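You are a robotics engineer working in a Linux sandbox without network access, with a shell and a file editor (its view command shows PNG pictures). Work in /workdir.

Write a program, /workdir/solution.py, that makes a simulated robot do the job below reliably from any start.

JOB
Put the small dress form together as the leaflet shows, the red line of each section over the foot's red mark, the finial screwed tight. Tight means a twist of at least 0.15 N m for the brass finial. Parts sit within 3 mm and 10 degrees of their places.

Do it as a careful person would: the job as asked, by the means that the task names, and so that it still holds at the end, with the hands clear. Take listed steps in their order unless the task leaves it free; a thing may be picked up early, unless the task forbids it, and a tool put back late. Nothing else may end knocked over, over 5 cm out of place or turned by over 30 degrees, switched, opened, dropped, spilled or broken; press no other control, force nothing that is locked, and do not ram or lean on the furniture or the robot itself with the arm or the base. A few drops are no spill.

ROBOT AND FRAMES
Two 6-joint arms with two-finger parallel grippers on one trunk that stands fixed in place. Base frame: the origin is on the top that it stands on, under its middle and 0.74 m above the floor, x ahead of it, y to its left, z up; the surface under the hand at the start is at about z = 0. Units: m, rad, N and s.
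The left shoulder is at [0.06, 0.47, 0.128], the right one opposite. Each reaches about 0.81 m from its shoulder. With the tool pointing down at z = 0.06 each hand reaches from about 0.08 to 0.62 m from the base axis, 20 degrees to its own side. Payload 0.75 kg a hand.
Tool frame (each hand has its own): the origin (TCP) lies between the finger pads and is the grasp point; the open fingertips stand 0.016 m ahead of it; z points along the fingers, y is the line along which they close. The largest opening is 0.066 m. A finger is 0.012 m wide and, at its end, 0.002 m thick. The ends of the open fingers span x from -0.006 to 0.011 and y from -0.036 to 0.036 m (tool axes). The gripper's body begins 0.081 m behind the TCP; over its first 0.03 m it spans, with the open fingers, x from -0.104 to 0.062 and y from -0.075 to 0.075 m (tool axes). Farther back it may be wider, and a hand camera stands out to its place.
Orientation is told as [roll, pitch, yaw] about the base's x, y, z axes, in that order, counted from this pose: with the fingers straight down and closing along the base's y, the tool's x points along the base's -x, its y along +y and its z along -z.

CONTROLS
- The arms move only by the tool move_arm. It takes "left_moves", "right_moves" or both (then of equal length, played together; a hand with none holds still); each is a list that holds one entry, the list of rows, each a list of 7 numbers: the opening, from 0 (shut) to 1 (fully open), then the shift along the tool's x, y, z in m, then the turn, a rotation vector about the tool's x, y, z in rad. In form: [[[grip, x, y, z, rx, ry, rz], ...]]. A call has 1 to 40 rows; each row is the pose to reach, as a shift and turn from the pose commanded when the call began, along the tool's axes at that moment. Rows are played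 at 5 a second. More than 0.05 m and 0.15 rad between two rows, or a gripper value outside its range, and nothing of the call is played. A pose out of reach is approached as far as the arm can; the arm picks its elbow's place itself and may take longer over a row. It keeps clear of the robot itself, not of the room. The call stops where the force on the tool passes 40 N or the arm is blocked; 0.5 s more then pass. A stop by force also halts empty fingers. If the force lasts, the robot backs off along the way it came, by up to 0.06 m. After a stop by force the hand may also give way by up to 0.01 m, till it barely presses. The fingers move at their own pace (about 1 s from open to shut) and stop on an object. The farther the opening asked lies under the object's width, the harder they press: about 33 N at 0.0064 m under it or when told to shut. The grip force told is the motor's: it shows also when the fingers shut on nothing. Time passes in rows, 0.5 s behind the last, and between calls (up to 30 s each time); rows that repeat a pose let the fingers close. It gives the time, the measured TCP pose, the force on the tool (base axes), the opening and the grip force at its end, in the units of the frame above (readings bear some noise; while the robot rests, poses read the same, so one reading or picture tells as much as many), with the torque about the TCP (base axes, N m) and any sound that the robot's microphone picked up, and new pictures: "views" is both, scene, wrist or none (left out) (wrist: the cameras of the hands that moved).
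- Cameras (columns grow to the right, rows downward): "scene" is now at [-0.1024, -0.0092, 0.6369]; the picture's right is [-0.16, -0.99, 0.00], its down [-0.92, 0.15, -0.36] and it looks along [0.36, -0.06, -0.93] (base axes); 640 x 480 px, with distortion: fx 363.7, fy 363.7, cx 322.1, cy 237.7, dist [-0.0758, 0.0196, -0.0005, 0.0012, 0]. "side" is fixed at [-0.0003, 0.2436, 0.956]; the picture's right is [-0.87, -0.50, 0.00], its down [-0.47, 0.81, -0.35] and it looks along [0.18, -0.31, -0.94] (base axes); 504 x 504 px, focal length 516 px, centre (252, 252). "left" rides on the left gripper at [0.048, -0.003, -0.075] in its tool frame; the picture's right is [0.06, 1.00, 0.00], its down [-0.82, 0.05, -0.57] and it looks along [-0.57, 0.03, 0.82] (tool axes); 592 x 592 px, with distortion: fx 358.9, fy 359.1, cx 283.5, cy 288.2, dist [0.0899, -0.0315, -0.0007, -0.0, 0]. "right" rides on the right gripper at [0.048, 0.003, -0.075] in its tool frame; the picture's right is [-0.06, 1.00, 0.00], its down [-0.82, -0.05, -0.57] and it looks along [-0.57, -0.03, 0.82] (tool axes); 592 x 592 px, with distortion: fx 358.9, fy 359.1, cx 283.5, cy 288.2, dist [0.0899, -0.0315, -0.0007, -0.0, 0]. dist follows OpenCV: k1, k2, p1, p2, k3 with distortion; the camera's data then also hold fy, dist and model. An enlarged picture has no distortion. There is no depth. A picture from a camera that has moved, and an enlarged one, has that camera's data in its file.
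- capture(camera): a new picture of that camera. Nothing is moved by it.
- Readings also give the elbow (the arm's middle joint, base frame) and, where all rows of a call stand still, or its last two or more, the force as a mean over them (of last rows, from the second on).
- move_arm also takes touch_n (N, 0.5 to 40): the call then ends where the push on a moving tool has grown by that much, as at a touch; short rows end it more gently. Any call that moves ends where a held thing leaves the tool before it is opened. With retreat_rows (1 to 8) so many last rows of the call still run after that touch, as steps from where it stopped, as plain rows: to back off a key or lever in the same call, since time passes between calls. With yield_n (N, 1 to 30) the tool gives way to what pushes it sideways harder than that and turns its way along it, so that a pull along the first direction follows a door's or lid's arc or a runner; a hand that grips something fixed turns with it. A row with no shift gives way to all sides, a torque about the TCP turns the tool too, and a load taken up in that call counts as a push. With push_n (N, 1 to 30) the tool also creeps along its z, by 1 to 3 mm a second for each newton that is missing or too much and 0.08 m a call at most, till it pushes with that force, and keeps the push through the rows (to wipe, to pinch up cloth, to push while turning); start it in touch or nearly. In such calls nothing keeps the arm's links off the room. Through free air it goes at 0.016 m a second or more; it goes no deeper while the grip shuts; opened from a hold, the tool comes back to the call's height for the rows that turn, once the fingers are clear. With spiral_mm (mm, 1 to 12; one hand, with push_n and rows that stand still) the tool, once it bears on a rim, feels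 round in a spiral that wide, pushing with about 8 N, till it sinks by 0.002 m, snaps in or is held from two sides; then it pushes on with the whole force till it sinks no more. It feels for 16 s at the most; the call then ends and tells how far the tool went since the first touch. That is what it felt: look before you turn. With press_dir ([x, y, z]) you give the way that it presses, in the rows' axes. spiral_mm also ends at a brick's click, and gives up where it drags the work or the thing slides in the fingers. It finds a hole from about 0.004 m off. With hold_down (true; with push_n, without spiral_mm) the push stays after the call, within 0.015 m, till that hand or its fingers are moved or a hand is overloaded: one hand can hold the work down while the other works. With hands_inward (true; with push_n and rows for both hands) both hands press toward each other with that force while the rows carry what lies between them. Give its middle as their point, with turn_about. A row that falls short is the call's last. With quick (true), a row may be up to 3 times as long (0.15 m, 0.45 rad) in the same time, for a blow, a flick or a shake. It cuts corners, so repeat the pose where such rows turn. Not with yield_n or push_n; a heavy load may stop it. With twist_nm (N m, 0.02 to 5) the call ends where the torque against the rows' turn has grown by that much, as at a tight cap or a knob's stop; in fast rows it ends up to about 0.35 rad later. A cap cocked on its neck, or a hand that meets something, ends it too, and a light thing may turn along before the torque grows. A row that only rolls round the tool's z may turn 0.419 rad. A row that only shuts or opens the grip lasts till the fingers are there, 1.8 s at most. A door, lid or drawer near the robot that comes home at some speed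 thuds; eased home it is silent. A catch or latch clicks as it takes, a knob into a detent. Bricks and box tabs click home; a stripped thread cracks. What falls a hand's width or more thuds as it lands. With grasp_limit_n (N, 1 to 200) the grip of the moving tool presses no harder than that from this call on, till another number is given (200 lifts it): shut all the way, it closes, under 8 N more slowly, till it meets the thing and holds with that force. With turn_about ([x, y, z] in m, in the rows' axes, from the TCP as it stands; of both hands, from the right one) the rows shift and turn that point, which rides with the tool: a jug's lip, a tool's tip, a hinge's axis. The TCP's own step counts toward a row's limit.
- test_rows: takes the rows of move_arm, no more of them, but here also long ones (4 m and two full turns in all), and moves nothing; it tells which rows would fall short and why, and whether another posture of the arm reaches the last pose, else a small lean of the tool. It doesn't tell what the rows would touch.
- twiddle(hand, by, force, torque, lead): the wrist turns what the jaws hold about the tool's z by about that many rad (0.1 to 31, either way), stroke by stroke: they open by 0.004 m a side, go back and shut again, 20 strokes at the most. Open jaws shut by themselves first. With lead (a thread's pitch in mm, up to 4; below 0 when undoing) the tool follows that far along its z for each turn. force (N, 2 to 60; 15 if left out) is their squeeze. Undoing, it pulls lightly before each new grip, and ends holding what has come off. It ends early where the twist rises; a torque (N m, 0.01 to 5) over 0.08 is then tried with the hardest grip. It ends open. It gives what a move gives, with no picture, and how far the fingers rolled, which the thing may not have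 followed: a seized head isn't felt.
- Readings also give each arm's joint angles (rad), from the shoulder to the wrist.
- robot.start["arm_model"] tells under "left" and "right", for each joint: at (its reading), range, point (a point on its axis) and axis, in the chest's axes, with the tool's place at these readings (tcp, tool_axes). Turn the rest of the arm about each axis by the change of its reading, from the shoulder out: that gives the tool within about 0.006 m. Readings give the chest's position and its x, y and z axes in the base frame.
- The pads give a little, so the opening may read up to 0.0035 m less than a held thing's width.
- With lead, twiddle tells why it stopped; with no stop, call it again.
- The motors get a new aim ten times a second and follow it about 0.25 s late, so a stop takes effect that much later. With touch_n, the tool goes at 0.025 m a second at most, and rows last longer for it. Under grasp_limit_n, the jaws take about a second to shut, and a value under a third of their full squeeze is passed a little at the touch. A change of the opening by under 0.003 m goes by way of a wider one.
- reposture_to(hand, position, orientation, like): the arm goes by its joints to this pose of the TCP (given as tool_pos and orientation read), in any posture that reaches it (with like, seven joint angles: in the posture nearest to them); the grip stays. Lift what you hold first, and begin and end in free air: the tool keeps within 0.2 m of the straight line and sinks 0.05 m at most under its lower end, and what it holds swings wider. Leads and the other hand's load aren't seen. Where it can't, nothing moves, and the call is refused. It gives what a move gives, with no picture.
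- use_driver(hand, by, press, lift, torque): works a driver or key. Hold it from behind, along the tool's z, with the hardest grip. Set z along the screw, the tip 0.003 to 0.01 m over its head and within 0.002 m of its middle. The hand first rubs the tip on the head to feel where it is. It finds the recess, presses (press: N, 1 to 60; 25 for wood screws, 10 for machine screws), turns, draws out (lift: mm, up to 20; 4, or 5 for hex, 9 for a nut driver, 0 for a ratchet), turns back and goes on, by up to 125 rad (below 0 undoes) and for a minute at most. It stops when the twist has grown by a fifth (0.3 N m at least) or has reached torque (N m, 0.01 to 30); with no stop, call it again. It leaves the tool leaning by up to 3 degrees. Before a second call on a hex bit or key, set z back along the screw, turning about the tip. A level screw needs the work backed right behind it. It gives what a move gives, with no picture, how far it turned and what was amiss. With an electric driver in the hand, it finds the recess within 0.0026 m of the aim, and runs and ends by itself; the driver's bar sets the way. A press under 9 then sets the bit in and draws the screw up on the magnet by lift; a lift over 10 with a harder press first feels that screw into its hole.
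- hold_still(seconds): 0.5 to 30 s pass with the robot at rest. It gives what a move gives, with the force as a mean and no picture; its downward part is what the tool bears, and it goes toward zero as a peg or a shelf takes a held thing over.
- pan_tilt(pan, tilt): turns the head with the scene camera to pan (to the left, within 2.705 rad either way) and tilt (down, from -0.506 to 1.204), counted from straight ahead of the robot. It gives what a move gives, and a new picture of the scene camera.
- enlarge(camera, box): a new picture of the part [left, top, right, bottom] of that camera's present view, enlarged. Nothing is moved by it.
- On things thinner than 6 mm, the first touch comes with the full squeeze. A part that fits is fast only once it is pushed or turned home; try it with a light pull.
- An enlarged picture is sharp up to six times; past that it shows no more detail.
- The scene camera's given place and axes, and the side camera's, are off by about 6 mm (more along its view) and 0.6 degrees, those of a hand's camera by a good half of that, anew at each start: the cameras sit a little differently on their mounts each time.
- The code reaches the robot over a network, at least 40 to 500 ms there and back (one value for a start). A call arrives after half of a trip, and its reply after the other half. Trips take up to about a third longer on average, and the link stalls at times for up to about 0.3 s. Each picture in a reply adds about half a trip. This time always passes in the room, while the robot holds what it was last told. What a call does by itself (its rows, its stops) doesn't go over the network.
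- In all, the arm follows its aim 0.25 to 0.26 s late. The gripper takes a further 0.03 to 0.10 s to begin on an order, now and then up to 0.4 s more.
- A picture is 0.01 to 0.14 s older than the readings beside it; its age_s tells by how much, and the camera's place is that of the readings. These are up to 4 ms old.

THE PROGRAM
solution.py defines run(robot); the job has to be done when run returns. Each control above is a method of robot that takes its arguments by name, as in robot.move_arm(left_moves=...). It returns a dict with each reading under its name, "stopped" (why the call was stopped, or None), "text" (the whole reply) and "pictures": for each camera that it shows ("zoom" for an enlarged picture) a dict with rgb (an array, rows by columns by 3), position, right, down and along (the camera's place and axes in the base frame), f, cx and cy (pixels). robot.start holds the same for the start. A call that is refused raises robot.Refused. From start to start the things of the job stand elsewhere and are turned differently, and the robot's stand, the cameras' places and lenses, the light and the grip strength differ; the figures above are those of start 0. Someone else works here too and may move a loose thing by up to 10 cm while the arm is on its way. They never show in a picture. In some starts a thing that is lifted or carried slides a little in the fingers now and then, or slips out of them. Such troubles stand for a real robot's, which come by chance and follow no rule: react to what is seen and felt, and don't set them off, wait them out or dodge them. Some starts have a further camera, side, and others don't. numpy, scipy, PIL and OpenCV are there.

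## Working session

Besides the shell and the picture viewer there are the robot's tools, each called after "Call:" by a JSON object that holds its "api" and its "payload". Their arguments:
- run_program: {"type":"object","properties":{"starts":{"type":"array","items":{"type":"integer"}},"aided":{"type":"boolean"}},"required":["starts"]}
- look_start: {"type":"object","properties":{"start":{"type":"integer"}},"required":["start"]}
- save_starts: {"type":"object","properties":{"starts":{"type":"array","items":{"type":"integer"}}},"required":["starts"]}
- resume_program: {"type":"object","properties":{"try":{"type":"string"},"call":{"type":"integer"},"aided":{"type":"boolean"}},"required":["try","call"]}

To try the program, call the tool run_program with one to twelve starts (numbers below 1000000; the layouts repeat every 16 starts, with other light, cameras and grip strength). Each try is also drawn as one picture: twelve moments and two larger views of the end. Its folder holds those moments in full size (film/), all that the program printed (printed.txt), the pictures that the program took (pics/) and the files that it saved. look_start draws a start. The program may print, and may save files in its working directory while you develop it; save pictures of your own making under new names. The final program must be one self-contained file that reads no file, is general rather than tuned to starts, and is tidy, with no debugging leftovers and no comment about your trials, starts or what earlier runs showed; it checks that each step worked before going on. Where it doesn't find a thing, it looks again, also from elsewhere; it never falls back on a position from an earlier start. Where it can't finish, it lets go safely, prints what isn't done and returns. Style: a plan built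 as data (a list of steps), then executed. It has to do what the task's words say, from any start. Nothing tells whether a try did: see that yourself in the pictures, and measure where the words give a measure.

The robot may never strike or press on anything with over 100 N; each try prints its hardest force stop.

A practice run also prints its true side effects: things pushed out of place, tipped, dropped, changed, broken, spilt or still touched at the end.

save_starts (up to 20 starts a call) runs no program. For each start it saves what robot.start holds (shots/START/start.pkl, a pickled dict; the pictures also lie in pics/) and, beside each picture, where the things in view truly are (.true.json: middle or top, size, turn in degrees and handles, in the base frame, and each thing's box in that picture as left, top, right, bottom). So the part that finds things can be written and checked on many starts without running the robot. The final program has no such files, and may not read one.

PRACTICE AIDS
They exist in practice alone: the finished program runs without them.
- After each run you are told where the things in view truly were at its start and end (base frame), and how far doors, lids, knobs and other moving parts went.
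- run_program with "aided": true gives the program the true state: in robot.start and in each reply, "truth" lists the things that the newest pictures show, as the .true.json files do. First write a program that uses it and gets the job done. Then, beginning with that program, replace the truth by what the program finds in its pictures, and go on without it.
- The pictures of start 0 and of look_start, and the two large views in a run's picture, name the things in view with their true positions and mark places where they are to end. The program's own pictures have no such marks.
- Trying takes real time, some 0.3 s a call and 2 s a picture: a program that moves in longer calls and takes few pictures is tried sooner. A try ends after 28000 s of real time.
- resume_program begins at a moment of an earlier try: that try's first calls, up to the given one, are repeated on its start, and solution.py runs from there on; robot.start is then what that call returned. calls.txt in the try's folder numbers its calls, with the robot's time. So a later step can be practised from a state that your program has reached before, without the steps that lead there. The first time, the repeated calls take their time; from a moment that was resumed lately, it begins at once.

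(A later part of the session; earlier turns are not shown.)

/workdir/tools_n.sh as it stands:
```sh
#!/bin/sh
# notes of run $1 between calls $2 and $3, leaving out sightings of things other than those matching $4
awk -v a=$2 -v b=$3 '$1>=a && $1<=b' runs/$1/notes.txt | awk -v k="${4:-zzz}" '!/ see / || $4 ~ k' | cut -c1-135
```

```bash
cd /workdir; cat src/p_form.py
```

```text
# ---------------------------------------------------------------- the dress form

TIGHT = 0.15  # N m
AWKWARD = 0.85  # the cost of a hold above which the stand is better moved
STROKE = 2.75  # rad of the last joint, either way


@dataclass
class Joint:
    """A part, what it goes onto, and the heights on that at which its underside enters and comes to rest."""
    part: str
    base: str
    entry: float
    seat: float

    @property
    def run(self):
        return self.entry - self.seat

    @property
    def rise(self):
        """How high over its seat the part is brought before it is lined up."""
        return self.run + (11 if self.part == "finial" else 20) * MM


POLE = Joint("pole", "foot", 40 * MM, 10 * MM)
COLUMN, HIP, WAIST, BUST, NECK, PLATE, FINIAL = (
    Joint(part, "pole", SHAPES["pole"].height, seat * MM) for part, seat in
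    [("column", 34), ("hip", 70), ("waist", 120), ("bust", 162), ("neck", 233), ("plate", 253), ("finial", 262)])


class Builder(Worker):
    def __init__(self, robot):
        super().__init__(robot)
        self.foot, self.pole = self.cell.foot, self.cell.pole
        self.entered, self.pushed_by, self.pushed_for = None, np.zeros(3), None

    def seats(self, joint):
        return [self.things[joint.base].T @ pose(about_z(k * np.pi / 2), UP * joint.seat) for k in range(4)]

    def goals(self, joint):
        """The poses in which the part sits right."""
        return [T for T in self.seats(joint) if not len(SHAPES[joint.part].red) or T[:3, 0] @ self.foot.T[:3, 0] > 0.7]

    def nearest_goal(self, joint):
        return min(self.goals(joint), key=lambda goal: apart(goal, self.things[joint.part].T))

    def height_on(self, joint, play=3.5 * MM):
        """How high over its seat the part is, or None if it isn't in line with it."""
        miss = inverse(self.nearest_goal(joint)) @ self.things[joint.part].T
        if norm(miss[:2, 3]) < play and norm(turn_of(miss[:3, :3])) < 12 * DEG:
            return miss[2, 3]

    def seated(self, joint):
        thing, height = self.things[joint.part], self.height_on(joint)
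        return thing.found and thing.parent is self.things[joint.base] and height is not None and abs(height) < 2.5 * MM

    def pin_on(self, joint, down):
        """Takes in that the part is on its base, to within their play, and perhaps all the way down."""
        thing, goal = self.things[joint.part], self.nearest_goal(joint)
        self.belief.pin(thing, self.things[joint.base], goal, [0.4 * MM, 0.4 * MM, 0.3 * MM if down else 1],
                        np.array([0.9, 0.9, 2.5]) * DEG, thing.T)

    def loosen_stand(self, amount):
        """Allows for the foot having slid and the pole having rocked in it."""
        foot, pole, shift, tilt = self.foot, self.pole, amount * MM, amount * DEG
        self.belief.loosen(foot, np.array([1, 1, 0.02]) * shift, np.array([0.02, 0.02, 0.7]) * tilt, foot.T)
        if pole.parent is foot:
            self.belief.loosen(pole, 0.1 * MM, np.array([0.25, 0.25, 1]) * tilt, foot.T @ pose(None, UP * POLE.entry))

    def stack(self):
        return self.cell.riding_on(self.foot)

    def line_up(self, hand, joint, from_head):
        """Measures the held part and what it goes onto."""
        cell, base = self.cell, self.things[joint.base]
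        views = [self.check_hold(hand)]
        if from_head:
            views.append(cell.close_up(hand.held.middle, apply(base.T, UP * (joint.entry - 25 * MM))))
        seen = []
        for view in views:
            seen.append(cell.sight(view, base))
            cell.look(view, [t for t in self.stack() if t is not base] + [hand.held] * (view.camera is cell.scene))
        if False in seen and True not in seen and from_head:
            raise Trouble(f"the {base.name} isn't where it was")

    def bring_over(self, hand, joint, yaw=0.0):
        """Brings the held part just over its entry. Returns the tool's pose for each height over the seat."""
        thing, base = hand.held, self.things[joint.base]
        hold, room = Hold(hand, inverse(thing.local), hand.width), Room(self.cell, hand)
        options = cheapest([(hold.strain(goal, joint.rise) + apart(goal, thing.T), goal) for goal in self.goals(joint)],
                           lambda goal: hold.risk(room, shifted(goal, UP * 5 * MM), joint.rise - 5 * MM), 4)
        if not options:
            raise Trouble(f"the {thing.name} can't be fitted as it is held")
        seat = inverse(base.T) @ options[0][1] @ pose(about_z(yaw))

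        def tool_at(height):
            return base.T @ shifted(seat, UP * height) @ inverse(thing.local)

        self.travel(hand, tool_at(joint.rise))
        self.line_up(hand, joint, from_head=True)
        hand.settle(tool_at(joint.run + 8 * MM), 2 * MM, 2, thing.local[:3, 3], [1, 1, 0.5])
        self.line_up(hand, joint, from_head=joint.part == "pole")
        hand.settle(tool_at(joint.run + 4 * MM), 0.8 * MM, 5, thing.local[:3, 3], [1, 1, 0.3])
        return tool_at

    def slide_on(self, hand, joint):
        """Threads the held part, turned a little either way if it catches, and takes it down to its seat."""
        inside = max(joint.run - 20 * MM, 0)
        for yaw in (0, 6 * DEG, -6 * DEG):
            tool_at = self.bring_over(hand, joint, yaw)
            self.entered = joint
            hand.glide(tool_at(inside), 0.15, free=False)
            self.loosen_stand(1)
            self.line_up(hand, joint, from_head=False)
            height = self.height_on(joint, 5 * MM)
            if height is not None and height < inside + 4.5 * MM:
                break
            hand.glide(shifted(hand.T, UP * 30 * MM))
            self.entered = None
        else:
            raise Trouble(f"the {joint.part} doesn't go on")
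        self.pin_on(joint, down=False)
        for _ in range(2):
            height = (inverse(self.nearest_goal(joint)) @ hand.held.T)[2, 3]
            if height > 1.5 * MM:
                hand.glide(tool_at(-0.5 * MM), 0.3, free=False)
        self.let_go(hand, self.things[joint.base])
        self.entered = None

    def check_seat(self, hand, joint):
        """Raises unless the part that the hand has let go shows on its seat."""
        cell, thing = self.cell, self.things[joint.part]
        self.pin_on(joint, down=True)
        self.belief.loosen(thing, np.array([0.3, 0.3, 2]) * MM, 1 * DEG, thing.T)
        self.loosen_stand(2)
        near = cell.sight(cell.capture(hand), thing)
        self.withdraw(hand)
        view = cell.close_up(thing.middle, apply(self.things[joint.base].T, UP * joint.seat))
        cell.look(view, [other for other in self.stack() if other is not thing])
        if not cell.sight(view, thing) and not near:
            self.belief.attach(thing, None)
            thing.found = False
        if not self.seated(joint):
            raise Trouble(f"the {thing.name} doesn't sit on its place")
        self.pin_on(joint, down=True)

    def find_on_base(self, joint):
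        """Looks whether a part that was lost has come to rest on its base."""
        thing, base = self.things[joint.part], self.things[joint.base]
        view = self.cell.close_up(*(apply(base.T, UP * z) for z in (joint.seat, joint.entry + thing.shape.height)))
        self.loosen_stand(2)
        self.cell.look(view, self.stack())
        hiders, fits = self.cell.hiders(view, thing), []
        heights = np.unique(np.maximum(joint.run - np.array([0, 3.5 * MM, 7 * MM, 12 * MM, joint.run]), 0))
        for seat, height in itertools.product(self.seats(joint), heights):
            T = shifted(seat, UP * height)
            sighting = view.fit(thing.shape, T, T, scatter(T, 1.5 * MM, 4 * DEG, T), hiders)
            fits.append((likeness(view, thing, sighting, hiders) - 0.05 * (height > 0), T))
        score, T = max(fits, key=lambda fit: fit[0])
        if score > 0.55:
            self.belief.put(thing, T, base)
            self.belief.loosen(thing, 1.5 * MM, 4 * DEG, T)
            thing.found, thing.front = True, 0.0
            self.cell.sight(view, thing)

    def locate(self, joint):
        thing = self.things[joint.part]
        if not thing.found and norm((thing.middle - self.foot.middle)[:2]) < 60 * MM:
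            self.find_on_base(joint)
        self.check_table()
        if not thing.found:
            self.search(thing)
        self.confirm_front(thing)

    def awkwardness(self, joint, shift=0.0):
        """The cost of the best hold that has room to fit the part, were the stand shifted."""
        poses = {thing.name: shifted(thing.T, shift) if thing in self.stack() else None for thing in self.cell.found()}
        chooser = Chooser(self.cell, self.things[joint.part], **poses)
        givings = chooser.givings([shifted(self.goals(joint)[0], shift)], joint.rise)
        options = cheapest(givings, lambda hold, goal: 0 if chooser.risk(hold, goal, joint.rise) < 3 else np.inf, 1)
        return options[0][0] if options else np.inf

    def bring_within_reach(self, joint):
        """Pushes the foot a little where the part is hard to fit otherwise, minding the parts that come later."""
        def pushes():
            for shift in self.shifts(self.foot):
                cost = self.awkwardness(joint, shift) if norm(self.pushed_by + shift) < 43 * MM else np.inf
                if cost < now:
                    cost += sum(min(self.awkwardness(other, shift), 4) for other in later)
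                    yield cost + norm(shift) / 0.07, before, shift

        later = [other for other in (WAIST, BUST, FINIAL) if other.seat > joint.seat]
        now, before = self.awkwardness(joint), self.foot.middle
        if now == np.inf or now > AWKWARD and self.pushed_for is not joint and norm(self.pushed_by) < 20 * MM:
            self.pushed_for = joint
            try:
                self.push(self.foot, pushes())
            finally:
                self.pushed_by += self.foot.middle - before

    def stand_up(self, joint):
        """A section that has fallen over is too wide for the fingers, so it is tipped till it stands."""
        thing = self.things[joint.part]
        for _ in range(6):
            if thing.looks is not SECTION or thing.T[2, 2] > 0.7:
                return
            self.help_up(thing)
            self.locate(joint)
        raise Trouble(f"the {thing.name} doesn't stand up")

    def fetch(self, joint):
        """Takes the part in a hold that can fit it, putting it down between holds as needed. Returns the hand."""
        thing = self.things[joint.part]
        self.bring_within_reach(joint)
        self.stand_up(joint)
        for fair in (3.5, 5, 7, np.inf, np.inf):
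            lift = Chooser.LIFT if thing.parent is None else (self.nearest_goal(joint) - thing.T)[2, 3] + joint.rise
            chooser = Chooser(self.cell, thing, lift)
            hold, spot = chooser.choose(self.goals(joint), joint.rise, fair)
            if hold is None:
                self.make_room(thing, chooser.cost_of_taking)
            else:
                self.pick(hold, thing, lift)
                if spot is None:
                    return hold.hand
                self.set_down(hold.hand, spot)
                self.withdraw(hold.hand)
            self.locate(joint)
        raise Trouble(f"no good hold on the {thing.name} was reached")

    def fit(self, joint):
        self.locate(joint)
        if not self.seated(joint):
            hand = self.fetch(joint)
            self.slide_on(hand, joint)
            self.check_seat(hand, joint)

    def start_thread(self, hand, joint):
        """Sets the held finial on the stud with a light push."""
        thing = hand.held
        if angle_between(thing.T[:3, 2], -hand.T[:3, 2]) > 6 * DEG:
            raise Trouble(f"the {thing.name} sits askew in the fingers")
        for _ in range(3):
            tool_at = self.bring_over(hand, joint)
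            hand.glide(tool_at(joint.run - 6 * MM), 0.15, free=False)
            self.loosen_stand(1)
            self.line_up(hand, joint, from_head=False)
            height = self.height_on(joint, 2.5 * MM)
            if height is not None and height < joint.run - 2.2 * MM:
                break
            hand.glide(shifted(hand.T, UP * 14 * MM))
        else:
            raise Trouble(f"the {thing.name} doesn't go on")
        self.pin_on(joint, down=False)
        self.belief.attach(thing, self.pole)
        hand.held = None

    def over_finial(self, hand, joint):
        """The tool's pose, at its present roll, for gripping the finial on the stud."""
        T = self.things[joint.part].T
        return pose(swing(hand.T[:3, 2], -self.pole.T[:3, 2]) @ hand.T[:3, :3], apply(T, UP * 22.5 * MM))

    def grip_anew(self, hand, joint, roll=-STROKE):
        """Opens, rolls back, makes sure that the finial is on the stud and between the fingers, and shuts."""
        thing = self.things[joint.part]
        hand.open_to(40 * MM)
        hand.roll_to(roll)
        self.loosen_stand(1)
        self.belief.loosen(thing, np.array([0.2, 0.2, 1]) * MM, 0.5 * DEG, thing.T)
        if thing in self.cell.look(self.cell.capture(hand), self.stack()) or self.height_on(joint) is None:
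            raise Trouble(f"the {thing.name} isn't on the stud")
        hand.settle(self.over_finial(hand, joint), 1.7 * MM, 3)
        hand.open_to(0)
        if not 20 * MM < hand.width < 28.5 * MM:
            raise Trouble(f"the fingers closed to {hand.width / MM:.0f} mm on the {thing.name}")

    def run_down(self, hand, joint):
        """Turns the finial stroke by stroke till it begins to resist."""
        for _ in range(14):
            if hand.roll_to(STROKE, 1.5 * MM, twist_nm=0.12):
                return
            self.things[joint.part].nudge(np.r_[-UP * 0.9 * MM, 0, 0, 0])
            self.grip_anew(hand, joint)
        raise Trouble(f"the {joint.part} doesn't take on the thread")

    def tighten(self, hand, joint):
        """Turns on in slow strokes, bearing down so that the foot holds, till the twist is well over what is asked.

        The margin is made smaller where the fingers or the foot slip first.
        """
        before = self.foot.T
        for margin in (1.7, 1.7, 1.7, 1.6, 1.5, 1.4, 1.3, 1.3):
            self.grip_anew(hand, joint)
            if angle_between(before[:3, 0], self.foot.T[:3, 0]) > 10 * DEG:
                margin = 1.3
            hand.roll_to(hand.linkage.read[5], 3 * MM)
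            resisted = hand.roll_to(hand.linkage.read[5] + 0.6, 0, 0.06, twist_nm=margin * TIGHT)
            self.loosen_stand(7)
            if resisted:
                return
        raise Trouble(f"the {joint.part} doesn't get tight")

    def red_line_errors(self):
        """By how much each section's red line is turned from the foot's mark."""
        return [heading(self.foot.T[:3, :3].T @ thing.T[:3, 0]) for thing in self.stack()[1:] if len(thing.shape.red)]

    def turn_back(self, hand, joint):
        """Tightening turns the form through the play of its square holes. This brings the red lines back."""
        self.grip_anew(hand, joint, hand.linkage.read[5].clip(-STROKE + 0.5, STROKE))
        hand.roll_to(hand.linkage.read[5] + np.clip(np.mean(self.red_line_errors()), -8 * DEG, 0), 0, 0.05)
        self.loosen_stand(4)

    def screw_on(self, joint):
        thing = self.things[joint.part]
        self.locate(joint)
        if thing.parent is self.pole and self.height_on(joint) is not None:
            hold = Chooser(self.cell, thing, 0).from_above()
            hand = hold.hand
            self.approach(hold, thing)
            self.grip_anew(hand, joint)
        else:
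            hand = self.fetch(joint)
            self.start_thread(hand, joint)
        self.run_down(hand, joint)
        self.tighten(hand, joint)
        self.turn_back(hand, joint)
        self.let_go(hand)
        self.check_seat(hand, joint)

    def check_form(self, *joints):
        """Looks the finished form over."""
        self.loosen_stand(1)
        self.cell.look(self.cell.close_up(*(thing.middle for thing in self.stack())), self.stack())
        astray = [joint.part for joint in joints if not self.seated(joint)]
        if astray:
            raise Trouble(f"these aren't seen on their places: {', '.join(astray)}")
        if np.abs(self.red_line_errors()).max() > 10 * DEG:
            raise Trouble("a red line isn't over the foot's mark")

    def recover(self):
        """Gets both hands empty and clear: a part that is on its way down stays there, another is put back."""
        entered, self.entered = self.entered, None
        for hand in self.hands:
            if hand.held and not entered:
                with suppress(*MISHAPS):
                    self.put_back(hand)
            thing = hand.held
            if thing or hand.grip == 0 or self.between_fingers(hand):
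                with suppress(*MISHAPS):
                    self.let_go(hand)
            for _ in range(3):
                with suppress(*MISHAPS):
                    self.withdraw(hand)
            if thing:
                thing.found = False
```

```bash
cd /workdir; cat runs/033_start104/printed.txt | tail -30; grep -n "stud\|Trouble\|step" runs/033_start104/notes.txt | tail -40; ls runs/033_start104
```

```text
Trying to slide on the neck piece: the neck isn't where it was.
Trying to screw the finial on: the finial isn't on the stud.
Trying to screw the finial on: the finial isn't where it was.
Trying to screw the finial on: the finial isn't found.
Trying to screw the finial on: the finial isn't found.
Trying to screw the finial on: the finial isn't found.
Trying to screw the finial on: the finial can't be pushed to a better place.
Trying to screw the finial on: the finial isn't found.
Trying to screw the finial on: the finial isn't found.
Trying to screw the finial on: the finial isn't found.
Trying to screw the finial on: the finial isn't found.
Trying to screw the finial on: the finial isn't found.
Trying to screw the finial on: the finial isn't found.
Not done: screw the finial on; look the form over.
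calls 642 real 3279s cpu 459s troubles 13
702:310 TROUBLE the finial isn't on the stud
calls.txt
film
film.png
log.pkl
notes.txt
pics
printed.txt
solution.py
```

```bash
cd /workdir; cat src/h_hand.py; cat exp/lib.py; cat exp/wrap.py
```

```text
# ---------------------------------------------------------------- moving a hand

class Trouble(Exception):
    """Something didn't go as planned."""


MISHAPS = (Trouble, ValueError, IndexError, cv2.error)  # a reckoning that breaks down is met like any other trouble


class Servos:
    """Learns how far the joints come to rest off their aims.

    Each has a droop, a give under load and a friction, and for either direction a rest that holds only near by.
    """

    def __init__(self):
        self.terms = np.c_[[0, 0.2, 0.22, 0, 0, 0], [0, 0.12, 0.04, 0.5, 0.4, 0], [0.26, 0.75, 0.4, 0.15, 0.18, 0.33],
                           np.zeros((6, 2))] * DEG
        self.P = np.tile(np.diag([0.2, 0.08, 0.15, 0.2, 0.2]) ** 2 * DEG ** 2, (6, 1, 1))

    @staticmethod
    def factors(q, ways):
        return np.c_[np.ones(6), gravity_torques(q), -ways, (1 + ways) / 2, (1 - ways) / 2]

    def lag(self, q, ways):
        return np.sum(self.terms * self.factors(q, ways), 1)

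    def travel(self, kept):
        scale = np.array([1, 1, 1, kept, kept])
        self.terms *= scale
        self.P = self.P * np.outer(scale, scale) + np.diag([0.05, 0, 0, 0.2, 0.2]) ** 2 * DEG ** 2 * (1 - kept ** 2)

    def learn(self, q, ways, lag):
        for joint, h in enumerate(self.factors(q, ways)):
            if abs(ways[joint]) == 1:
                P = self.P[joint] + np.diag(h * [0, 0, 0, 1, 1]) * (0.1 * DEG) ** 2
                gain = P @ h / (h @ P @ h + (0.03 * DEG) ** 2)
                self.terms[joint] += gain * (lag[joint] - h @ self.terms[joint])
                self.P[joint] = P - np.outer(gain, h @ P)


def between(A, B, t):
    return nudged(A, t * twist_between(A, B))


def apart(A, B, arm=0.1):
    """How far two poses differ, in m, with a turn counted at this distance."""
    twist = twist_between(A, B)
    return np.hypot(norm(twist[:3]), arm * norm(twist[3:]))


def paced(line, pace):
    """Joint angles, a set for each row, that run along the line from rest to rest."""
    poses = [tool_pose(q) for q in line]
    steps = [max(apart(A, B, 0.28) / (0.032 * pace), abs(change).max() / 0.13, 1e-9)
             for A, B, change in zip(poses, poses[1:], np.diff(line, axis=0))]
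    run = np.r_[0, np.cumsum(steps)]
    speeds = np.arange(1, int(run[-1]) + 5)
    speeds = np.minimum(np.minimum(speeds, speeds[::-1]), 3)
    return np.stack([np.interp(np.cumsum(speeds) / speeds.sum() * run[-1], run, angles) for angles in line.T], 1)


class Hand:
    SLACK = np.r_[[0.4 * MM] * 3, [0.08 * DEG] * 3]

    def __init__(self, cell, side):
        self.cell, self.side, start, add = cell, side, cell.robot.start, cell.belief.add
        self.outward = 1 if side == "left" else -1
        self.base = pose(None, start["chest position"] + np.array(start["arm_model"][side]["point"][1]))
        self.shoulder = add(Frame(self.base), np.r_[[5 * MM] * 3, [0.6 * DEG] * 3])
        self.linkage = add(Linkage(self.shoulder), np.r_[[2.0] * 6, 0, 0.07, 0.07, 0.4, 0.4, 0.4] * DEG)
        self.tool = add(Frame(np.eye(4), self.linkage), self.SLACK)
        self.mount = inverse(self.read_pose(start)) @ told_pose(start["pictures"][side])
        self.camera = add(Camera(self.mount, self.tool), np.r_[[3.5 * MM] * 3, [0.35 * DEG] * 3])
        self.servos, self.held, self.taken_at, self.opening = Servos(), None, None, OPENING
        self.grip, self.aim, self.aim_known = 1.0, self.read_pose(start), False
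        self.rest = pose(DOWN, self.base[:3, 3] + [0.27, 0, 0.15])
        self.read(start)

    def read_pose(self, reply):
        R = Rotation.from_euler("xyz", reply[f"{self.side}_orientation"]).as_matrix()
        return pose(R @ DOWN, reply[f"{self.side}_tool_pos"])

    def read(self, reply):
        self.width = reply[f"{self.side}_grip_width"]
        read = joints_for(inverse(self.base) @ self.read_pose(reply))
        kept = np.exp(-norm(read - self.linkage.read) / 0.4)
        self.linkage.read = read
        self.linkage.nudge(0)
        self.cell.belief.fade(self.tool, kept, self.SLACK)
        self.tool.local = between(np.eye(4), self.tool.local, kept)

    @property
    def q(self):
        return self.linkage.q

    @property
    def T(self):
        return self.tool.T

    def joints(self, T):
        """The true joint angles for a true pose of the tool, or None where it is out of reach."""
        q = joints_for(inverse(self.shoulder.T) @ T @ inverse(self.tool.local))
        return q if within_range(q - self.linkage.errors[:6]) and within_range(q) else None

    def line(self, A, B, step=8 * MM):
        """The joint angles along a straight line, or None where the arm can't follow it."""
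        line = [self.joints(between(A, B, t)) for t in np.linspace(0, 1, int(apart(A, B) / step) + 2)]
        if all(q is not None for q in line) and abs(np.diff(line, axis=0)).max() < 0.25 + 12 * step:
            return np.array(line)

    def pieces(self, q, opening):
        """The shape, the pose and the margin of each piece of the arm, the fingers last."""
        links = [self.shoulder.T @ T for T in link_poses(q)]
        fingers = [(FINGERS[side], links[3] @ pose(None, (0, side * opening / 2, 0)), 2 * MM) for side in FINGERS]
        return [(shape, links[link], margin) for link, shape, margin in BODY] + fingers

    def aim_for(self, q, ways):
        read = q - self.linkage.error(q)
        return self.base @ tool_pose(read - self.servos.lag(read, ways))

    def lose_aim(self):
        """After a call that chose its own end, the commanded pose can only be guessed."""
        self.aim, self.aim_known = self.aim_for(self.q, np.zeros(6)), False

    def regain_aim(self):
        if not self.aim_known:
            aim = self.aim_for(self.q, np.zeros(6))
            orientation = Rotation.from_matrix(aim[:3, :3] @ DOWN).as_euler("xyz")
            like = np.insert(self.linkage.read * [-self.outward, 1, 1, -self.outward, 1, -self.outward], 2, 0)
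            self.cell.call("reposture_to", hand=self.side, position=aim[:3, 3].tolist(),
                           orientation=orientation.tolist(), like=like.tolist())
            self.aim, self.aim_known = aim, True

    def lose_load(self):
        self.cell.belief.attach(self.held, None)
        self.held.found, self.held = False, None

    def play(self, aims, **options):
        """Sends the aims as rows. Tells whether they were cut short by the twist that was asked for."""
        for part in np.array_split(aims, (len(aims) + 39) // 40):
            rows = [[self.grip, *T[:3, 3].tolist(), *turn_of(T[:3, :3]).tolist()] for T in inverse(self.aim) @ part]
            reply = self.cell.call("move_arm", **{f"{self.side}_moves": [rows]}, **options)
            self.aim = part[-1]
            stop = reply["stopped"] or "out of reach" in reply["text"] and "unable to reach a pose"
            if stop:
                self.lose_aim()
                if "torque grew" in stop:
                    return True
                if self.held and "left the tool" in stop:
                    self.lose_load()
                raise Trouble(f"the {self.side} hand was {stop}")
        return False

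    def roll_to(self, angle, advance=0.0, step=0.41, **options):
        """Rolls the tool till its last joint reads the angle, and advances it along its axis meanwhile."""
        change = angle - joints_for(inverse(self.base) @ self.aim)[5]
        shares = np.linspace(0, 1, int(abs(change) / step) + 2)[1:]
        return self.play(np.array([self.aim @ pose(about_z(change * t), UP * advance * t) for t in shares]), **options)

    def follow(self, lines, pace=1.0, free=True, **options):
        """Moves along lines of true joint angles, each joint led by its friction and at last left without strain."""
        path, ways, aims = np.vstack([paced(line, pace) for line in lines]), np.zeros(6), []
        if free:
            self.servos.travel(np.exp(-norm(path[-1] - self.q) / 0.4))
        for before, q in zip([self.q, *path], path):
            ways = np.clip(ways + (q - before) / (0.04 * DEG), -1, 1)
            aims.append(self.aim_for(q, ways))
        self.play(np.array(aims + aims[-1:] * 2 + [self.aim_for(path[-1], 0 * ways)]), **options)
        goal = tool_pose(path[-1])
        if free and not self.aim_known:
            self.aim = shifted(self.aim, np.clip((tool_pose(self.q) - goal)[:3, 3], -3 * MM, 3 * MM))
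        elif free:
            if apart(tool_pose(self.q), goal) > 6 * MM + 0.03 * norm(goal[:2, 3]) ** 2:
                self.lose_aim()
                raise Trouble(f"the {self.side} hand is held up")
            self.servos.learn(self.linkage.read, ways, self.linkage.read - joints_for(inverse(self.base) @ aims[-1]))

    def glide(self, T, pace=0.4, **options):
        """Moves straight to the pose."""
        goal, line = self.joints(T), self.line(self.T, T)
        if goal is None:
            raise Trouble(f"the {self.side} hand can't reach that far")
        if line is None and apart(self.T, T) > 30 * MM:
            raise Trouble(f"the {self.side} hand can't go straight there")
        self.follow([np.linspace(self.q, goal, 4) if line is None else line], pace, **options)

    def settle(self, T, within, tries, spot=(0, 0, 0), weights=1.0):
        """Moves straight to the pose, and again till the readings put a spot of the tool that near its place."""
        for _ in range(tries):
            miss = twist_between(self.T @ pose(None, spot), T @ pose(None, spot))
            if np.hypot(norm(miss[:3] * weights), 0.06 * norm(miss[3:])) > within:
                self.glide(T)

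    def open_to(self, width):
        self.grip, self.opening = float(np.clip(width / OPENING, 0, 1)), width or self.opening
        self.play(np.array([self.aim] * 3))
# common development helpers
exec(open('exp/replay.py').read())
import time
def snap(run,step):
    L=pickle.load(open('runs/%s/log.pkl'%run,'rb')); return restore(L['snaps'][step][1],None)
def explain(room,q,opening,load=None):
    hand=room.hand; out=[]
    for name,(shape,T,m) in zip('upper fore wrist body f1 f2'.split(),hand.pieces(q,opening)):
        X=apply(T,shape.cloud); d,i=room.tree.query(X); k=d.argmin()
        out.append('%s %.0f@%s h%.0f'%(name,(d[k]-m)*1000,_f(room.tree.data[i[k]],d=0),min(99,(room.height(X)-m)*1000)))
    return ' | '.join(out)
def resume(run,step,stop):
    """the present code from the snapshot of a step, on the logged replies up to call stop"""
    d='runs/'+run; R=Replay(d,stop); n,blob=R.log['snaps'][step]
    for nm,kk,r in R.log['replies'][:n]:
        for c in r.get('pictures',{}): R.files.remove(next(f for f in R.files if f.endswith(c+'.png')))
    R.n=n; _LOG['replies'][:]=[None]*n; _LOG['lines'].clear(); b=restore(blob,Recorder(R)); _last['R']=R
    try:
        for s in PLAN[step:]: _carry(b,s)
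    except Stop: pass
    return b
def truth_at(run,n):
    """the newest truth of each thing up to call n"""
    L=pickle.load(open('runs/%s/log.pkl'%run,'rb')); out={}
    for r in [L['start']]+[x[2] for x in L['replies'][:n]]:
        t=r.get('truth') or []
        for e in (t if isinstance(t,list) else t.values()): out[e.get('name')]=e
    return out
def desc(h): return '%s%d/%d'%(h.hand.side[0],np.round(np.degrees(np.arccos(-h.grasp[2,2]))*np.sign(-h.grasp[2,0]+1e-9)),round(h.shakiness/.8))
def pics(run):
    L=pickle.load(open('runs/%s/log.pkl'%run,'rb')); files=sorted(glob.glob('runs/%s/pics/[0-9]*.png'%run)); out={}
    for n,r in enumerate([L['start']]+[x[2] for x in L['replies']]):
        for c,p in r.get('pictures',{}).items(): f=next(f for f in files if f.endswith(c+'.png')); files.remove(f); out[n]=f
    return out


# ================================================================ development only
import pickle, time, traceback, sys
_LOG = {'replies': [], 'lines': []}
_T0 = time.time()
_TN={'foot':'iron foot','pole':'square pole','column':'wooden column','hip':'hip section','waist':'waist section','bust':'bust section','neck':'neck piece','plate':'neck plate','finial':'brass finial'}
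def note(*a):
    _LOG['lines'].append('%3d ' % len(_LOG['replies']) + ' '.join(str(x) for x in a))
def _strip(r):
    return {k: ({c: {a: b for a, b in p.items() if a != 'rgb'} for c, p in v.items()} if k == 'pictures' else v) for k, v in r.items()}
def _f(v, s=1000, d=1): return '(' + ' '.join('%.*f' % (d, x * s) for x in np.ravel(v)) + ')'
def _tw(t): return _f(t[:3]) + _f(t[3:], 57.3)
class Recorder:
    def __init__(s, robot):
        s._r, s.start, s.Refused = robot, robot.start, robot.Refused
        _LOG['start'] = _strip(robot.start)
    def __getattr__(s, name):
        def call(**k):
            try: r = getattr(s._r, name)(**k)
            except s.Refused as e:
                _LOG['replies'].append((name, k, {'refused': str(e)})); note(name, 'REFUSED', e); raise
            _LOG['replies'].append((name, k, _strip(r)))
            if r.get('stopped'): note(name, 'STOPPED', r['stopped'])
            if 'sound' in r.get('text', '').lower(): note('SOUND', [l for l in r['text'].split('\n') if 'sound' in l.lower()])
            return r
        return call
def _spy(cls, name, before=None, after=None):
    f = getattr(cls, name)
    def g(*a, **k):
        c = before(*a, **k) if before else None
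        r = f(*a, **k)
        if after: after(c, r, *a, **k)
        return r
    setattr(cls, name, g)
_last = {}
def _fit_after(c, r, *a, **k): _last.setdefault('fits', []).append(r)
_spy(View, 'fit', after=_fit_after)
def _sight_before(cell, view, thing, *a, **k):
    _last['fits'] = []; return inverse(view.camera.T) @ thing.T, cell.belief.doubt(thing, view.camera, thing.shape.middle)
def _sight_after(c, r, cell, view, thing, *a, **k):
    if _last['fits']:
        b = max(_last['fits'], key=lambda s: s.share); M = pose(None, thing.shape.middle)
        note('   see', 'scene' if view.camera is cell.scene else 'hand', thing.name, r, '%.2f n%d d%.1f' % (b.share, b.count, c[1] * 1000) + (' first %.2f' % _last['fits'][0].share if len(_last['fits']) > 1 else ''), _tw(twist_between(view.camera.T @ c[0] @ M, (thing.T if r else b.T) @ M)))
_spy(Cell, 'sight', _sight_before, _sight_after)
_spy(Cell, 'find', after=lambda c, r, cell, view, t: note('  find', t.name, t.found, _f(t.middle, d=0), 'tilt %.0f' % (angle_between(t.T[:3, 2], UP) / DEG)))
_spy(Cell, 'best_option', after=lambda c, r, cell, view, t: note('   cand', t.name, '%.2f' % r[0]))
def _follow_after(c, r, hand, lines, *a, **k):
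    note('  move', hand.side, len(lines), 'to', _f(hand.T[:3, 3], d=0), 'err', _tw(twist_between(hand.shoulder.T @ tool_pose(lines[-1][-1]) @ hand.tool.local, hand.T)), 'F', _f(_LOG['replies'][-1][2][hand.side + '_ft_force'], 1, 0))
_spy(Hand, 'follow', after=_follow_after)
_spy(Hand, 'open_to', after=lambda c, r, hand, w: note('  grip', hand.side, '%.1f -> %.1f' % (w * 1000, hand.width * 1000)))
_spy(Chooser, 'choose', after=lambda c, r, ch, *a, **k: note(' choose NONE') if r[0] is None else note(' choose', ch.thing.name, r[0].hand.side, 'angle %.0f' % (np.degrees(np.arccos(-r[0].grasp[2, 2])) * np.sign(1e-9 - r[0].grasp[2, 0])), _f(r[0].grasp[:3, 3]), 'direct' if r[1] is None else _f(r[1][:3, 3], d=0)))
for _c in (Worker, Builder):
    for _n in list(vars(_c)):
        if callable(vars(_c)[_n]) and _n not in ('__init__', 'travel', 'viewpoints', 'goals', 'seats', 'nearest_goal', 'height_on', 'pin_on', 'stack', 'loosen_stand', 'seated', 'view_from', 'withdraw', 'confirm_front', 'check_hold', 'locate', 'awkwardness', 'red_line_errors', 'over_finial', 'shifts', 'choose_tipping', 'inspect', 'between_fingers') and not isinstance(vars(_c)[_n], (staticmethod, type)):
            _spy(_c, _n, before=lambda self, *a, _n=_n, **k: (_last.update(builder=self), note(_n.upper(), *[getattr(x, 'name', getattr(x, 'side', getattr(x, 'part', ''))) for x in a], '%.0fs' % (time.time() - _T0))))
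for _s in PLAN: _s.skill = getattr(Builder, _s.skill.__name__)
_spy(Builder, 'height_on', after=lambda c, r, b, j, *a: b.things[j.part].parent is not None and note('  height', j.part, _tw(twist_between(b.nearest_goal(j), b.things[j.part].T))))
_spy(Worker, 'choose_push', after=lambda c, r, *a: note('  push', r[0].side, _f(r[1][:3, 3]), _f(r[1][:3, 2], 1), _f(r[2])))
_spy(Hand, 'roll_to', after=lambda c, r, h, *a, **k: note('  roll', r, k.get('twist_nm', ''), 'q5 %.2f' % h.linkage.read[5], _f(h.T[:3, 3]), 'T', _LOG['replies'][-1][2][h.side + '_torque'][2], 'F', _f(_LOG['replies'][-1][2][h.side + '_ft_force'], 1, 0), 'w%.1f' % (h.width * 1000)))
_spy(Cell, 'check_front', after=lambda c, r, cell, v, t, h: t.front < 40 and note('   front', t.name, '%.0f' % t.front))
_spy(Builder, 'red_line_errors', after=lambda c, r, b: note('  red lines', _f(r, 57.3)))
_spy(Builder, 'awkwardness', after=lambda c, r, b, j, s=None: s is None and note('  awkward', j.part, '%.2f' % r))
_spy(Cell, 'learn_cast', after=lambda c, r, cell, v: note('   cast', _f(v.camera.cast, 1, 2)))
_init = Trouble.__init__
Trouble.__init__ = lambda self, *a: (note('TROUBLE', *a), _init(self, *a))[1]
_spy(Builder, 'recover', before=lambda b: sys.exc_info()[0] not in (None, Trouble) and note('MISHAP', traceback.format_exc()))
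_run = run
def run(robot):
    try: _run(Recorder(robot))
    except Exception as e:
        note(traceback.format_exc()); print('EXC', repr(e)[:300])
        if (type(robot).__name__ == 'Replay'): raise
    finally:
        if not (type(robot).__name__ == 'Replay'):
            open('notes.txt', 'w').write('\n'.join(_LOG['lines']) + '\n'); pickle.dump(_LOG, open('log.pkl', 'wb'))
            print('calls', len(_LOG['replies']), 'real %.0fs' % (time.time() - _T0), 'cpu %.0fs' % time.process_time(), 'troubles', sum('TROUBLE' in l for l in _LOG['lines']))
# ---- snapshots for resume_program
import io, base64, zlib
def _statics():
    d = {('shape', k): v for k, v in SHAPES.items()}
    d.update({('cls', k): v for k, v in globals().items() if isinstance(v, type) and v.__module__ == __name__})
    d.update({('looks', k): v for k, v in LOOKS.items()})
    return d
def snapshot(b):
    ids = {id(v): k for k, v in _statics().items()}; ids[id(b.cell.robot)] = ('robot', '')
    class P(pickle.Pickler):
        def persistent_id(s, o): return ids.get(id(o))
    lens = b.cell.lens
    if lens: b.cell.lens = dict(lens, rgb=np.zeros(lens['rgb'].shape[:2] + (0,), np.uint8))
    f = io.BytesIO(); P(f).dump(b); b.cell.lens = lens
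    return zlib.compress(f.getvalue())
def restore(blob, robot):
    st = _statics(); st['robot', ''] = robot
    class U(pickle.Unpickler):
        def persistent_load(s, k): return st[tuple(k)]
    b = U(io.BytesIO(zlib.decompress(blob))).load(); _last['builder'] = b
    b.__dict__.setdefault('pushed_by', np.zeros(3)); b.__dict__.setdefault('pushed_for', None)
    b.cell.__dict__.setdefault('random', np.random.default_rng(0))
    for c in [b.cell.scene] + [h.camera for h in b.hands]: c.__class__ = Camera
    return b
_carry = carry_out
def carry_out(builder, step):
    _LOG.setdefault('snaps', {})[PLAN.index(step)] = (len(_LOG['replies']), snapshot(builder))
    return _carry(builder, step)
```

```bash
cd /workdir; ./tools_n.sh 033_start104 270 335 'finial|pole|plate'
```

```text
270   move right 2 to (167 76 82) err (0.6 -0.9 1.6)(-0.0 0.0 0.2) F (-1 -5 -1)
271    see hand plate True 0.79 n157 d0.8 first 0.77 (-0.0 -0.4 0.2)(0.0 0.0 0.1)
272   move right 1 to (181 79 28) err (0.4 -0.6 0.2)(-0.0 0.1 -0.1) F (0 -4 0)
273   grip right 0.0 -> 30.5
274   move right 1 to (180 79 58) err (-1.2 -0.6 -10.1)(-1.0 0.2 0.3) F (-0 5 0)
275    see hand plate True 0.78 n167 d2.1 first 0.78 (0.3 -0.3 0.8)(-0.8 0.1 -0.8)
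275 SLIDE_ON right plate 1586s
275 BRING_OVER right plate  1586s
276   move right 3 to (189 -61 324) err (-1.0 -0.1 1.2)(0.1 -0.2 0.1) F (-0 1 2)
276 LINE_UP right plate 1598s
277    see hand plate True 0.63 n168 d1.2 first 0.61 (0.0 0.2 -0.2)(0.1 0.0 -0.2)
278    see hand pole True 0.80 n58 d0.9 (-0.3 -0.5 -0.1)(0.0 -0.0 -0.0)
278    see scene pole True 0.88 n76 d0.3 (-0.0 0.0 0.0)(-0.0 -0.0 -0.0)
278    see scene plate True 0.75 n49 d0.7 (0.1 -0.4 0.5)(-0.2 0.0 0.0)
279   move right 1 to (191 -61 309) err (1.5 0.3 -1.2)(-0.1 0.2 -0.1) F (0 1 1)
279 LINE_UP right plate 1607s
280    see hand plate True 0.64 n167 d1.1 first 0.60 (-0.0 0.2 -0.2)(0.1 0.1 -0.0)
280    see hand pole True 0.86 n22 d0.5 (0.2 -0.2 -0.1)(0.0 0.0 0.0)
281   move right 1 to (190 -62 308) err (0.5 -0.2 1.0)(0.3 0.0 -0.1) F (-0 0 -0)
282   move right 1 to (190 -61 283) err (-0.1 0.1 0.2)(-0.1 0.2 0.0) F (-0 -2 -1)
282 LINE_UP right plate 1619s
283    see hand plate True 1.00 n8 d1.2 first 0.70 (-0.0 -0.1 0.1)(-0.3 0.1 -0.2)
283    see hand pole True 0.77 n30 d1.2 (-0.1 -0.5 0.2)(0.1 -0.0 0.0)
283   height plate (0.0 0.2 0.3)(-0.5 0.3 -0.4)
283 LET_GO right pole 1624s
284   grip right 66.0 -> 66.0
285   move right 1 to (191 -75 337) err (-0.1 1.1 -0.4)(-0.1 0.1 0.0) F (1 3 2)
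285 CHECK_SEAT right plate 1630s
286    see hand plate True 0.77 n154 d2.9 (0.0 -0.0 -0.3)(0.2 -0.2 -0.1)
287   move right 1 to (329 -470 278) err (-0.8 0.3 0.2)(-0.2 -0.2 -0.2) F (-0 -0 0)
288    see scene pole True 0.71 n35 d1.0 (0.2 0.2 0.0)(-0.1 0.1 -0.1)
288    see scene plate True 0.91 n257 d0.8 (0.2 -0.2 0.6)(-0.2 0.2 0.3)
288   height plate (-0.0 -0.3 0.2)(0.1 -0.1 0.2)
288 SCREW_ON finial 1640s
288 CHECK_TABLE 1640s
290    see scene finial True 0.82 n34 d0.3 (0.0 -0.0 -0.0)(-0.0 0.0 -0.0)
290    see scene pole board True 0.93 n192 d0.3 (0.0 -0.0 -0.1)(0.0 -0.0 -0.0)
290 FETCH finial 1644s
290 BRING_WITHIN_REACH finial 1644s
290   awkward finial 0.41
290 STAND_UP finial 1644s
290  choose finial right angle 0 (-0.0 0.0 19.0) direct
290 PICK  finial  1644s
290 APPROACH  finial 1644s
291   grip right 44.7 -> 45.1
292   move right 2 to (18 -107 75) err (1.0 1.0 0.7)(0.2 0.1 0.2) F (-0 1 0)
293    see hand finial True 0.79 n71 d0.6 first 0.79 (0.0 -0.3 -0.3)(-0.1 -0.0 -0.1)
293    see hand pole board True 0.89 n46 d0.6 (-0.0 0.2 -0.1)(0.0 -0.0 -0.0)
294   move right 1 to (18 -109 20) err (0.3 -0.3 0.8)(0.0 -0.0 0.1) F (0 0 1)
295   grip right 0.0 -> 25.2
296   move right 1 to (18 -109 59) err (0.1 -0.4 -1.2)(-0.2 -0.1 0.1) F (-0 -1 -1)
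297    see hand finial True 0.75 n61 d1.9 first 0.72 (-0.2 -0.9 1.9)(-0.5 -0.4 -0.1)
297 START_THREAD right finial 1681s
297 BRING_OVER right finial 1681s
298   move right 2 to (190 -60 314) err (-0.6 -0.5 1.8)(0.2 0.2 0.1) F (0 3 2)
298 LINE_UP right finial 1700s
299    see hand finial True 0.77 n63 d1.1 first 0.67 (1.4 6.3 -8.0)(1.7 0.2 0.1)
300    see hand plate True 0.63 n114 d0.4 (-0.1 -0.1 -0.0)(0.0 -0.0 0.0)
300    see scene plate True 0.88 n174 d0.4 (0.0 -0.0 0.0)(-0.0 0.0 0.2)
301   move right 1 to (189 -66 318) err (0.2 -0.9 0.2)(-0.1 -0.2 0.0) F (0 -1 -1)
301 LINE_UP right finial 1708s
302    see hand finial True 0.83 n62 d1.1 first 0.79 (0.0 0.1 -0.1)(0.1 -0.0 -0.0)
302    see hand plate True 0.45 n79 d0.4 (-0.0 -0.0 -0.0)(0.0 -0.0 0.0)
303   move right 1 to (190 -64 311) err (0.5 0.8 -2.2)(-0.3 0.1 -0.1) F (-1 2 -0)
304   move right 1 to (189 -65 314) err (0.1 0.6 0.5)(0.1 0.1 -0.0) F (1 4 2)
305   move right 1 to (189 -64 303) err (-0.2 1.1 -0.6)(0.2 0.2 0.0) F (-0 0 -1)
305 LINE_UP right finial 1721s
306    see hand finial True 0.79 n62 d1.1 first 0.75 (-0.0 -0.1 0.2)(-0.0 0.0 -0.0)
306    see hand plate True 0.57 n55 d0.4 (-0.0 0.0 0.0)(-0.0 -0.0 0.0)
306   height finial (-0.3 0.7 3.9)(0.0 0.2 -0.1)
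306 RUN_DOWN right finial 1724s
307   roll False 0.12 q5 2.74 (189.1 -64.0 301.2) T 0.02 F (0 0 1) w25.0
307 GRIP_ANEW right finial 1729s
308   grip right 40.0 -> 39.8
309   roll False  q5 -2.74 (189.1 -64.8 301.4) T 0.0 F (0 -3 -2) w39.8
310    see hand plate True 0.85 n88 d0.5 (-0.2 0.0 -0.1)(-0.0 -0.1 -0.0)
310    see hand finial False 0.05 n89 d1.2 (-1.0 0.7 0.4)(-1.6 0.2 0.1)
310 TROUBLE the finial isn't on the stud
310 RECOVER 1739s
310 LET_GO right 1739s
311   grip right 40.0 -> 39.8
312   move right 1 to (187 -66 347) err (-1.8 -1.8 5.0)(0.4 -0.1 0.1) F (0 0 1)
314   move right 1 to (329 -470 278) err (-0.5 0.2 0.2)(-0.0 -0.1 0.1) F (0 -0 1)
314 SCREW_ON finial 1757s
314 CHECK_TABLE 1757s
316    see scene pole board True 0.92 n193 d0.3 (0.0 -0.0 -0.1)(0.0 -0.0 0.0)
316   height finial (-0.1 0.3 3.2)(-0.1 0.1 -0.0)
316 APPROACH  finial 1762s
317   grip right 44.7 -> 44.9
318   move right 1 to (206 -107 303) err (0.3 0.2 0.0)(-0.0 0.0 -0.1) F (1 2 2)
319    see hand finial False 0.16 n68 d1.2 first 0.09 (-3.7 -1.7 -8.3)(-4.6 0.8 -0.9)
319    cand finial 0.00
319   find finial False (190 -60 292) tilt 0
319 TROUBLE the finial isn't where it was
319 RECOVER 1776s
320   move right 1 to (330 -470 277) err (0.1 0.2 -1.0)(0.0 -0.0 0.0) F (0 1 -0)
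320 SCREW_ON finial 1785s
320 FIND_ON_BASE finial 1785s
321    see scene pole True 0.66 n32 d2.2 (-0.3 -0.1 0.0)(0.0 -0.0 0.0)
321    see scene plate True 0.93 n264 d0.4 (0.1 0.1 0.0)(-0.1 0.1 -0.2)
321 CHECK_TABLE 1787s
323    see scene pole board True 0.91 n192 d0.3 (0.0 -0.0 -0.1)(0.0 -0.0 0.0)
323 SEARCH finial 1792s
324   move right 1 to (138 -209 89) err (0.9 -0.2 2.1)(0.4 -0.3 -0.1) F (1 -1 0)
325    cast (5.12 -0.00 0.11)
325    see hand pole True 0.75 n16 d0.6 (-0.0 -0.0 -0.2)(-0.0 0.0 -0.0)
325    see hand pole board True 0.99 n115 d0.5 (0.0 0.3 0.1)(0.0 0.0 -0.0)
325    cand finial 0.00
325   find finial False (190 -60 292) tilt 0
326   move right 1 to (330 -469 277) err (0.5 0.9 -1.2)(0.1 0.4 0.1) F (1 -0 1)
327   move left 1 to (145 93 87) err (-0.4 -0.7 -0.2)(0.0 0.1 -0.1) F (-0 -1 -1)
328    cast (5.29 -0.12 0.04)
328    see hand pole True 0.79 n19 d0.5 (0.0 -0.0 -0.1)(0.0 0.0 -0.0)
328    see hand pole board True 0.93 n86 d0.6 (-0.0 -0.0 0.1)(-0.0 0.0 -0.0)
328    cand finial 0.26
328   find finial False (190 -60 291) tilt 0
329   move left 1 to (329 470 278) err (-0.6 -0.1 -0.1)(-0.0 -0.3 -0.2) F (0 -2 -1)
330   move left 1 to (270 89 148) err (-0.4 -0.1 1.2)(0.1 -0.3 -0.1) F (-2 1 -2)
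331    cast (5.26 -0.13 0.04)
331    cand finial 0.00
331   find finial False (190 -60 291) tilt 0
332   move left 1 to (330 469 279) err (0.5 -1.2 1.0)(0.0 -0.1 0.0) F (1 -1 1)
333   move right 1 to (342 -107 147) err (-1.9 -0.6 0.9)(0.2 -0.1 0.1) F (-2 -1 -0)
334    cast (5.17 -0.00 0.10)
334    cand finial 0.00
334   find finial False (190 -60 291) tilt 0
335   move right 1 to (331 -470 279) err (0.9 0.1 1.4)(-0.0 -0.1 -0.1) F (1 1 -0)
```

```bash
cd /workdir; grep -n "TROUBLE\|SCREW_ON\|START_THREAD" runs/033_start102/notes.txt; cat runs/033_start102/printed.txt
```

```text
625:267 SCREW_ON finial 1465s
681:301 START_THREAD left finial 1574s
752:325 TROUBLE the finial isn't on the stud
758:328 SCREW_ON finial 1676s
770:333 TROUBLE the finial isn't where it was
773:334 SCREW_ON finial 1703s
828:349 TROUBLE the finial leans otherwise than it seemed
831:350 SCREW_ON finial 1794s
881:377 START_THREAD left finial 1897s
947:399 TROUBLE the finial isn't on the stud
953:402 SCREW_ON finial 1983s
965:407 TROUBLE the finial isn't where it was
968:408 SCREW_ON finial 2003s
1112:482 START_THREAD left finial 2280s
Trying to screw the finial on: the finial isn't on the stud.
Trying to screw the finial on: the finial isn't where it was.
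Trying to screw the finial on: the finial leans otherwise than it seemed.
Trying to screw the finial on: the finial isn't on the stud.
Trying to screw the finial on: the finial isn't where it was.
The dress form is put together.
calls 566 real 2549s cpu 290s troubles 5
```

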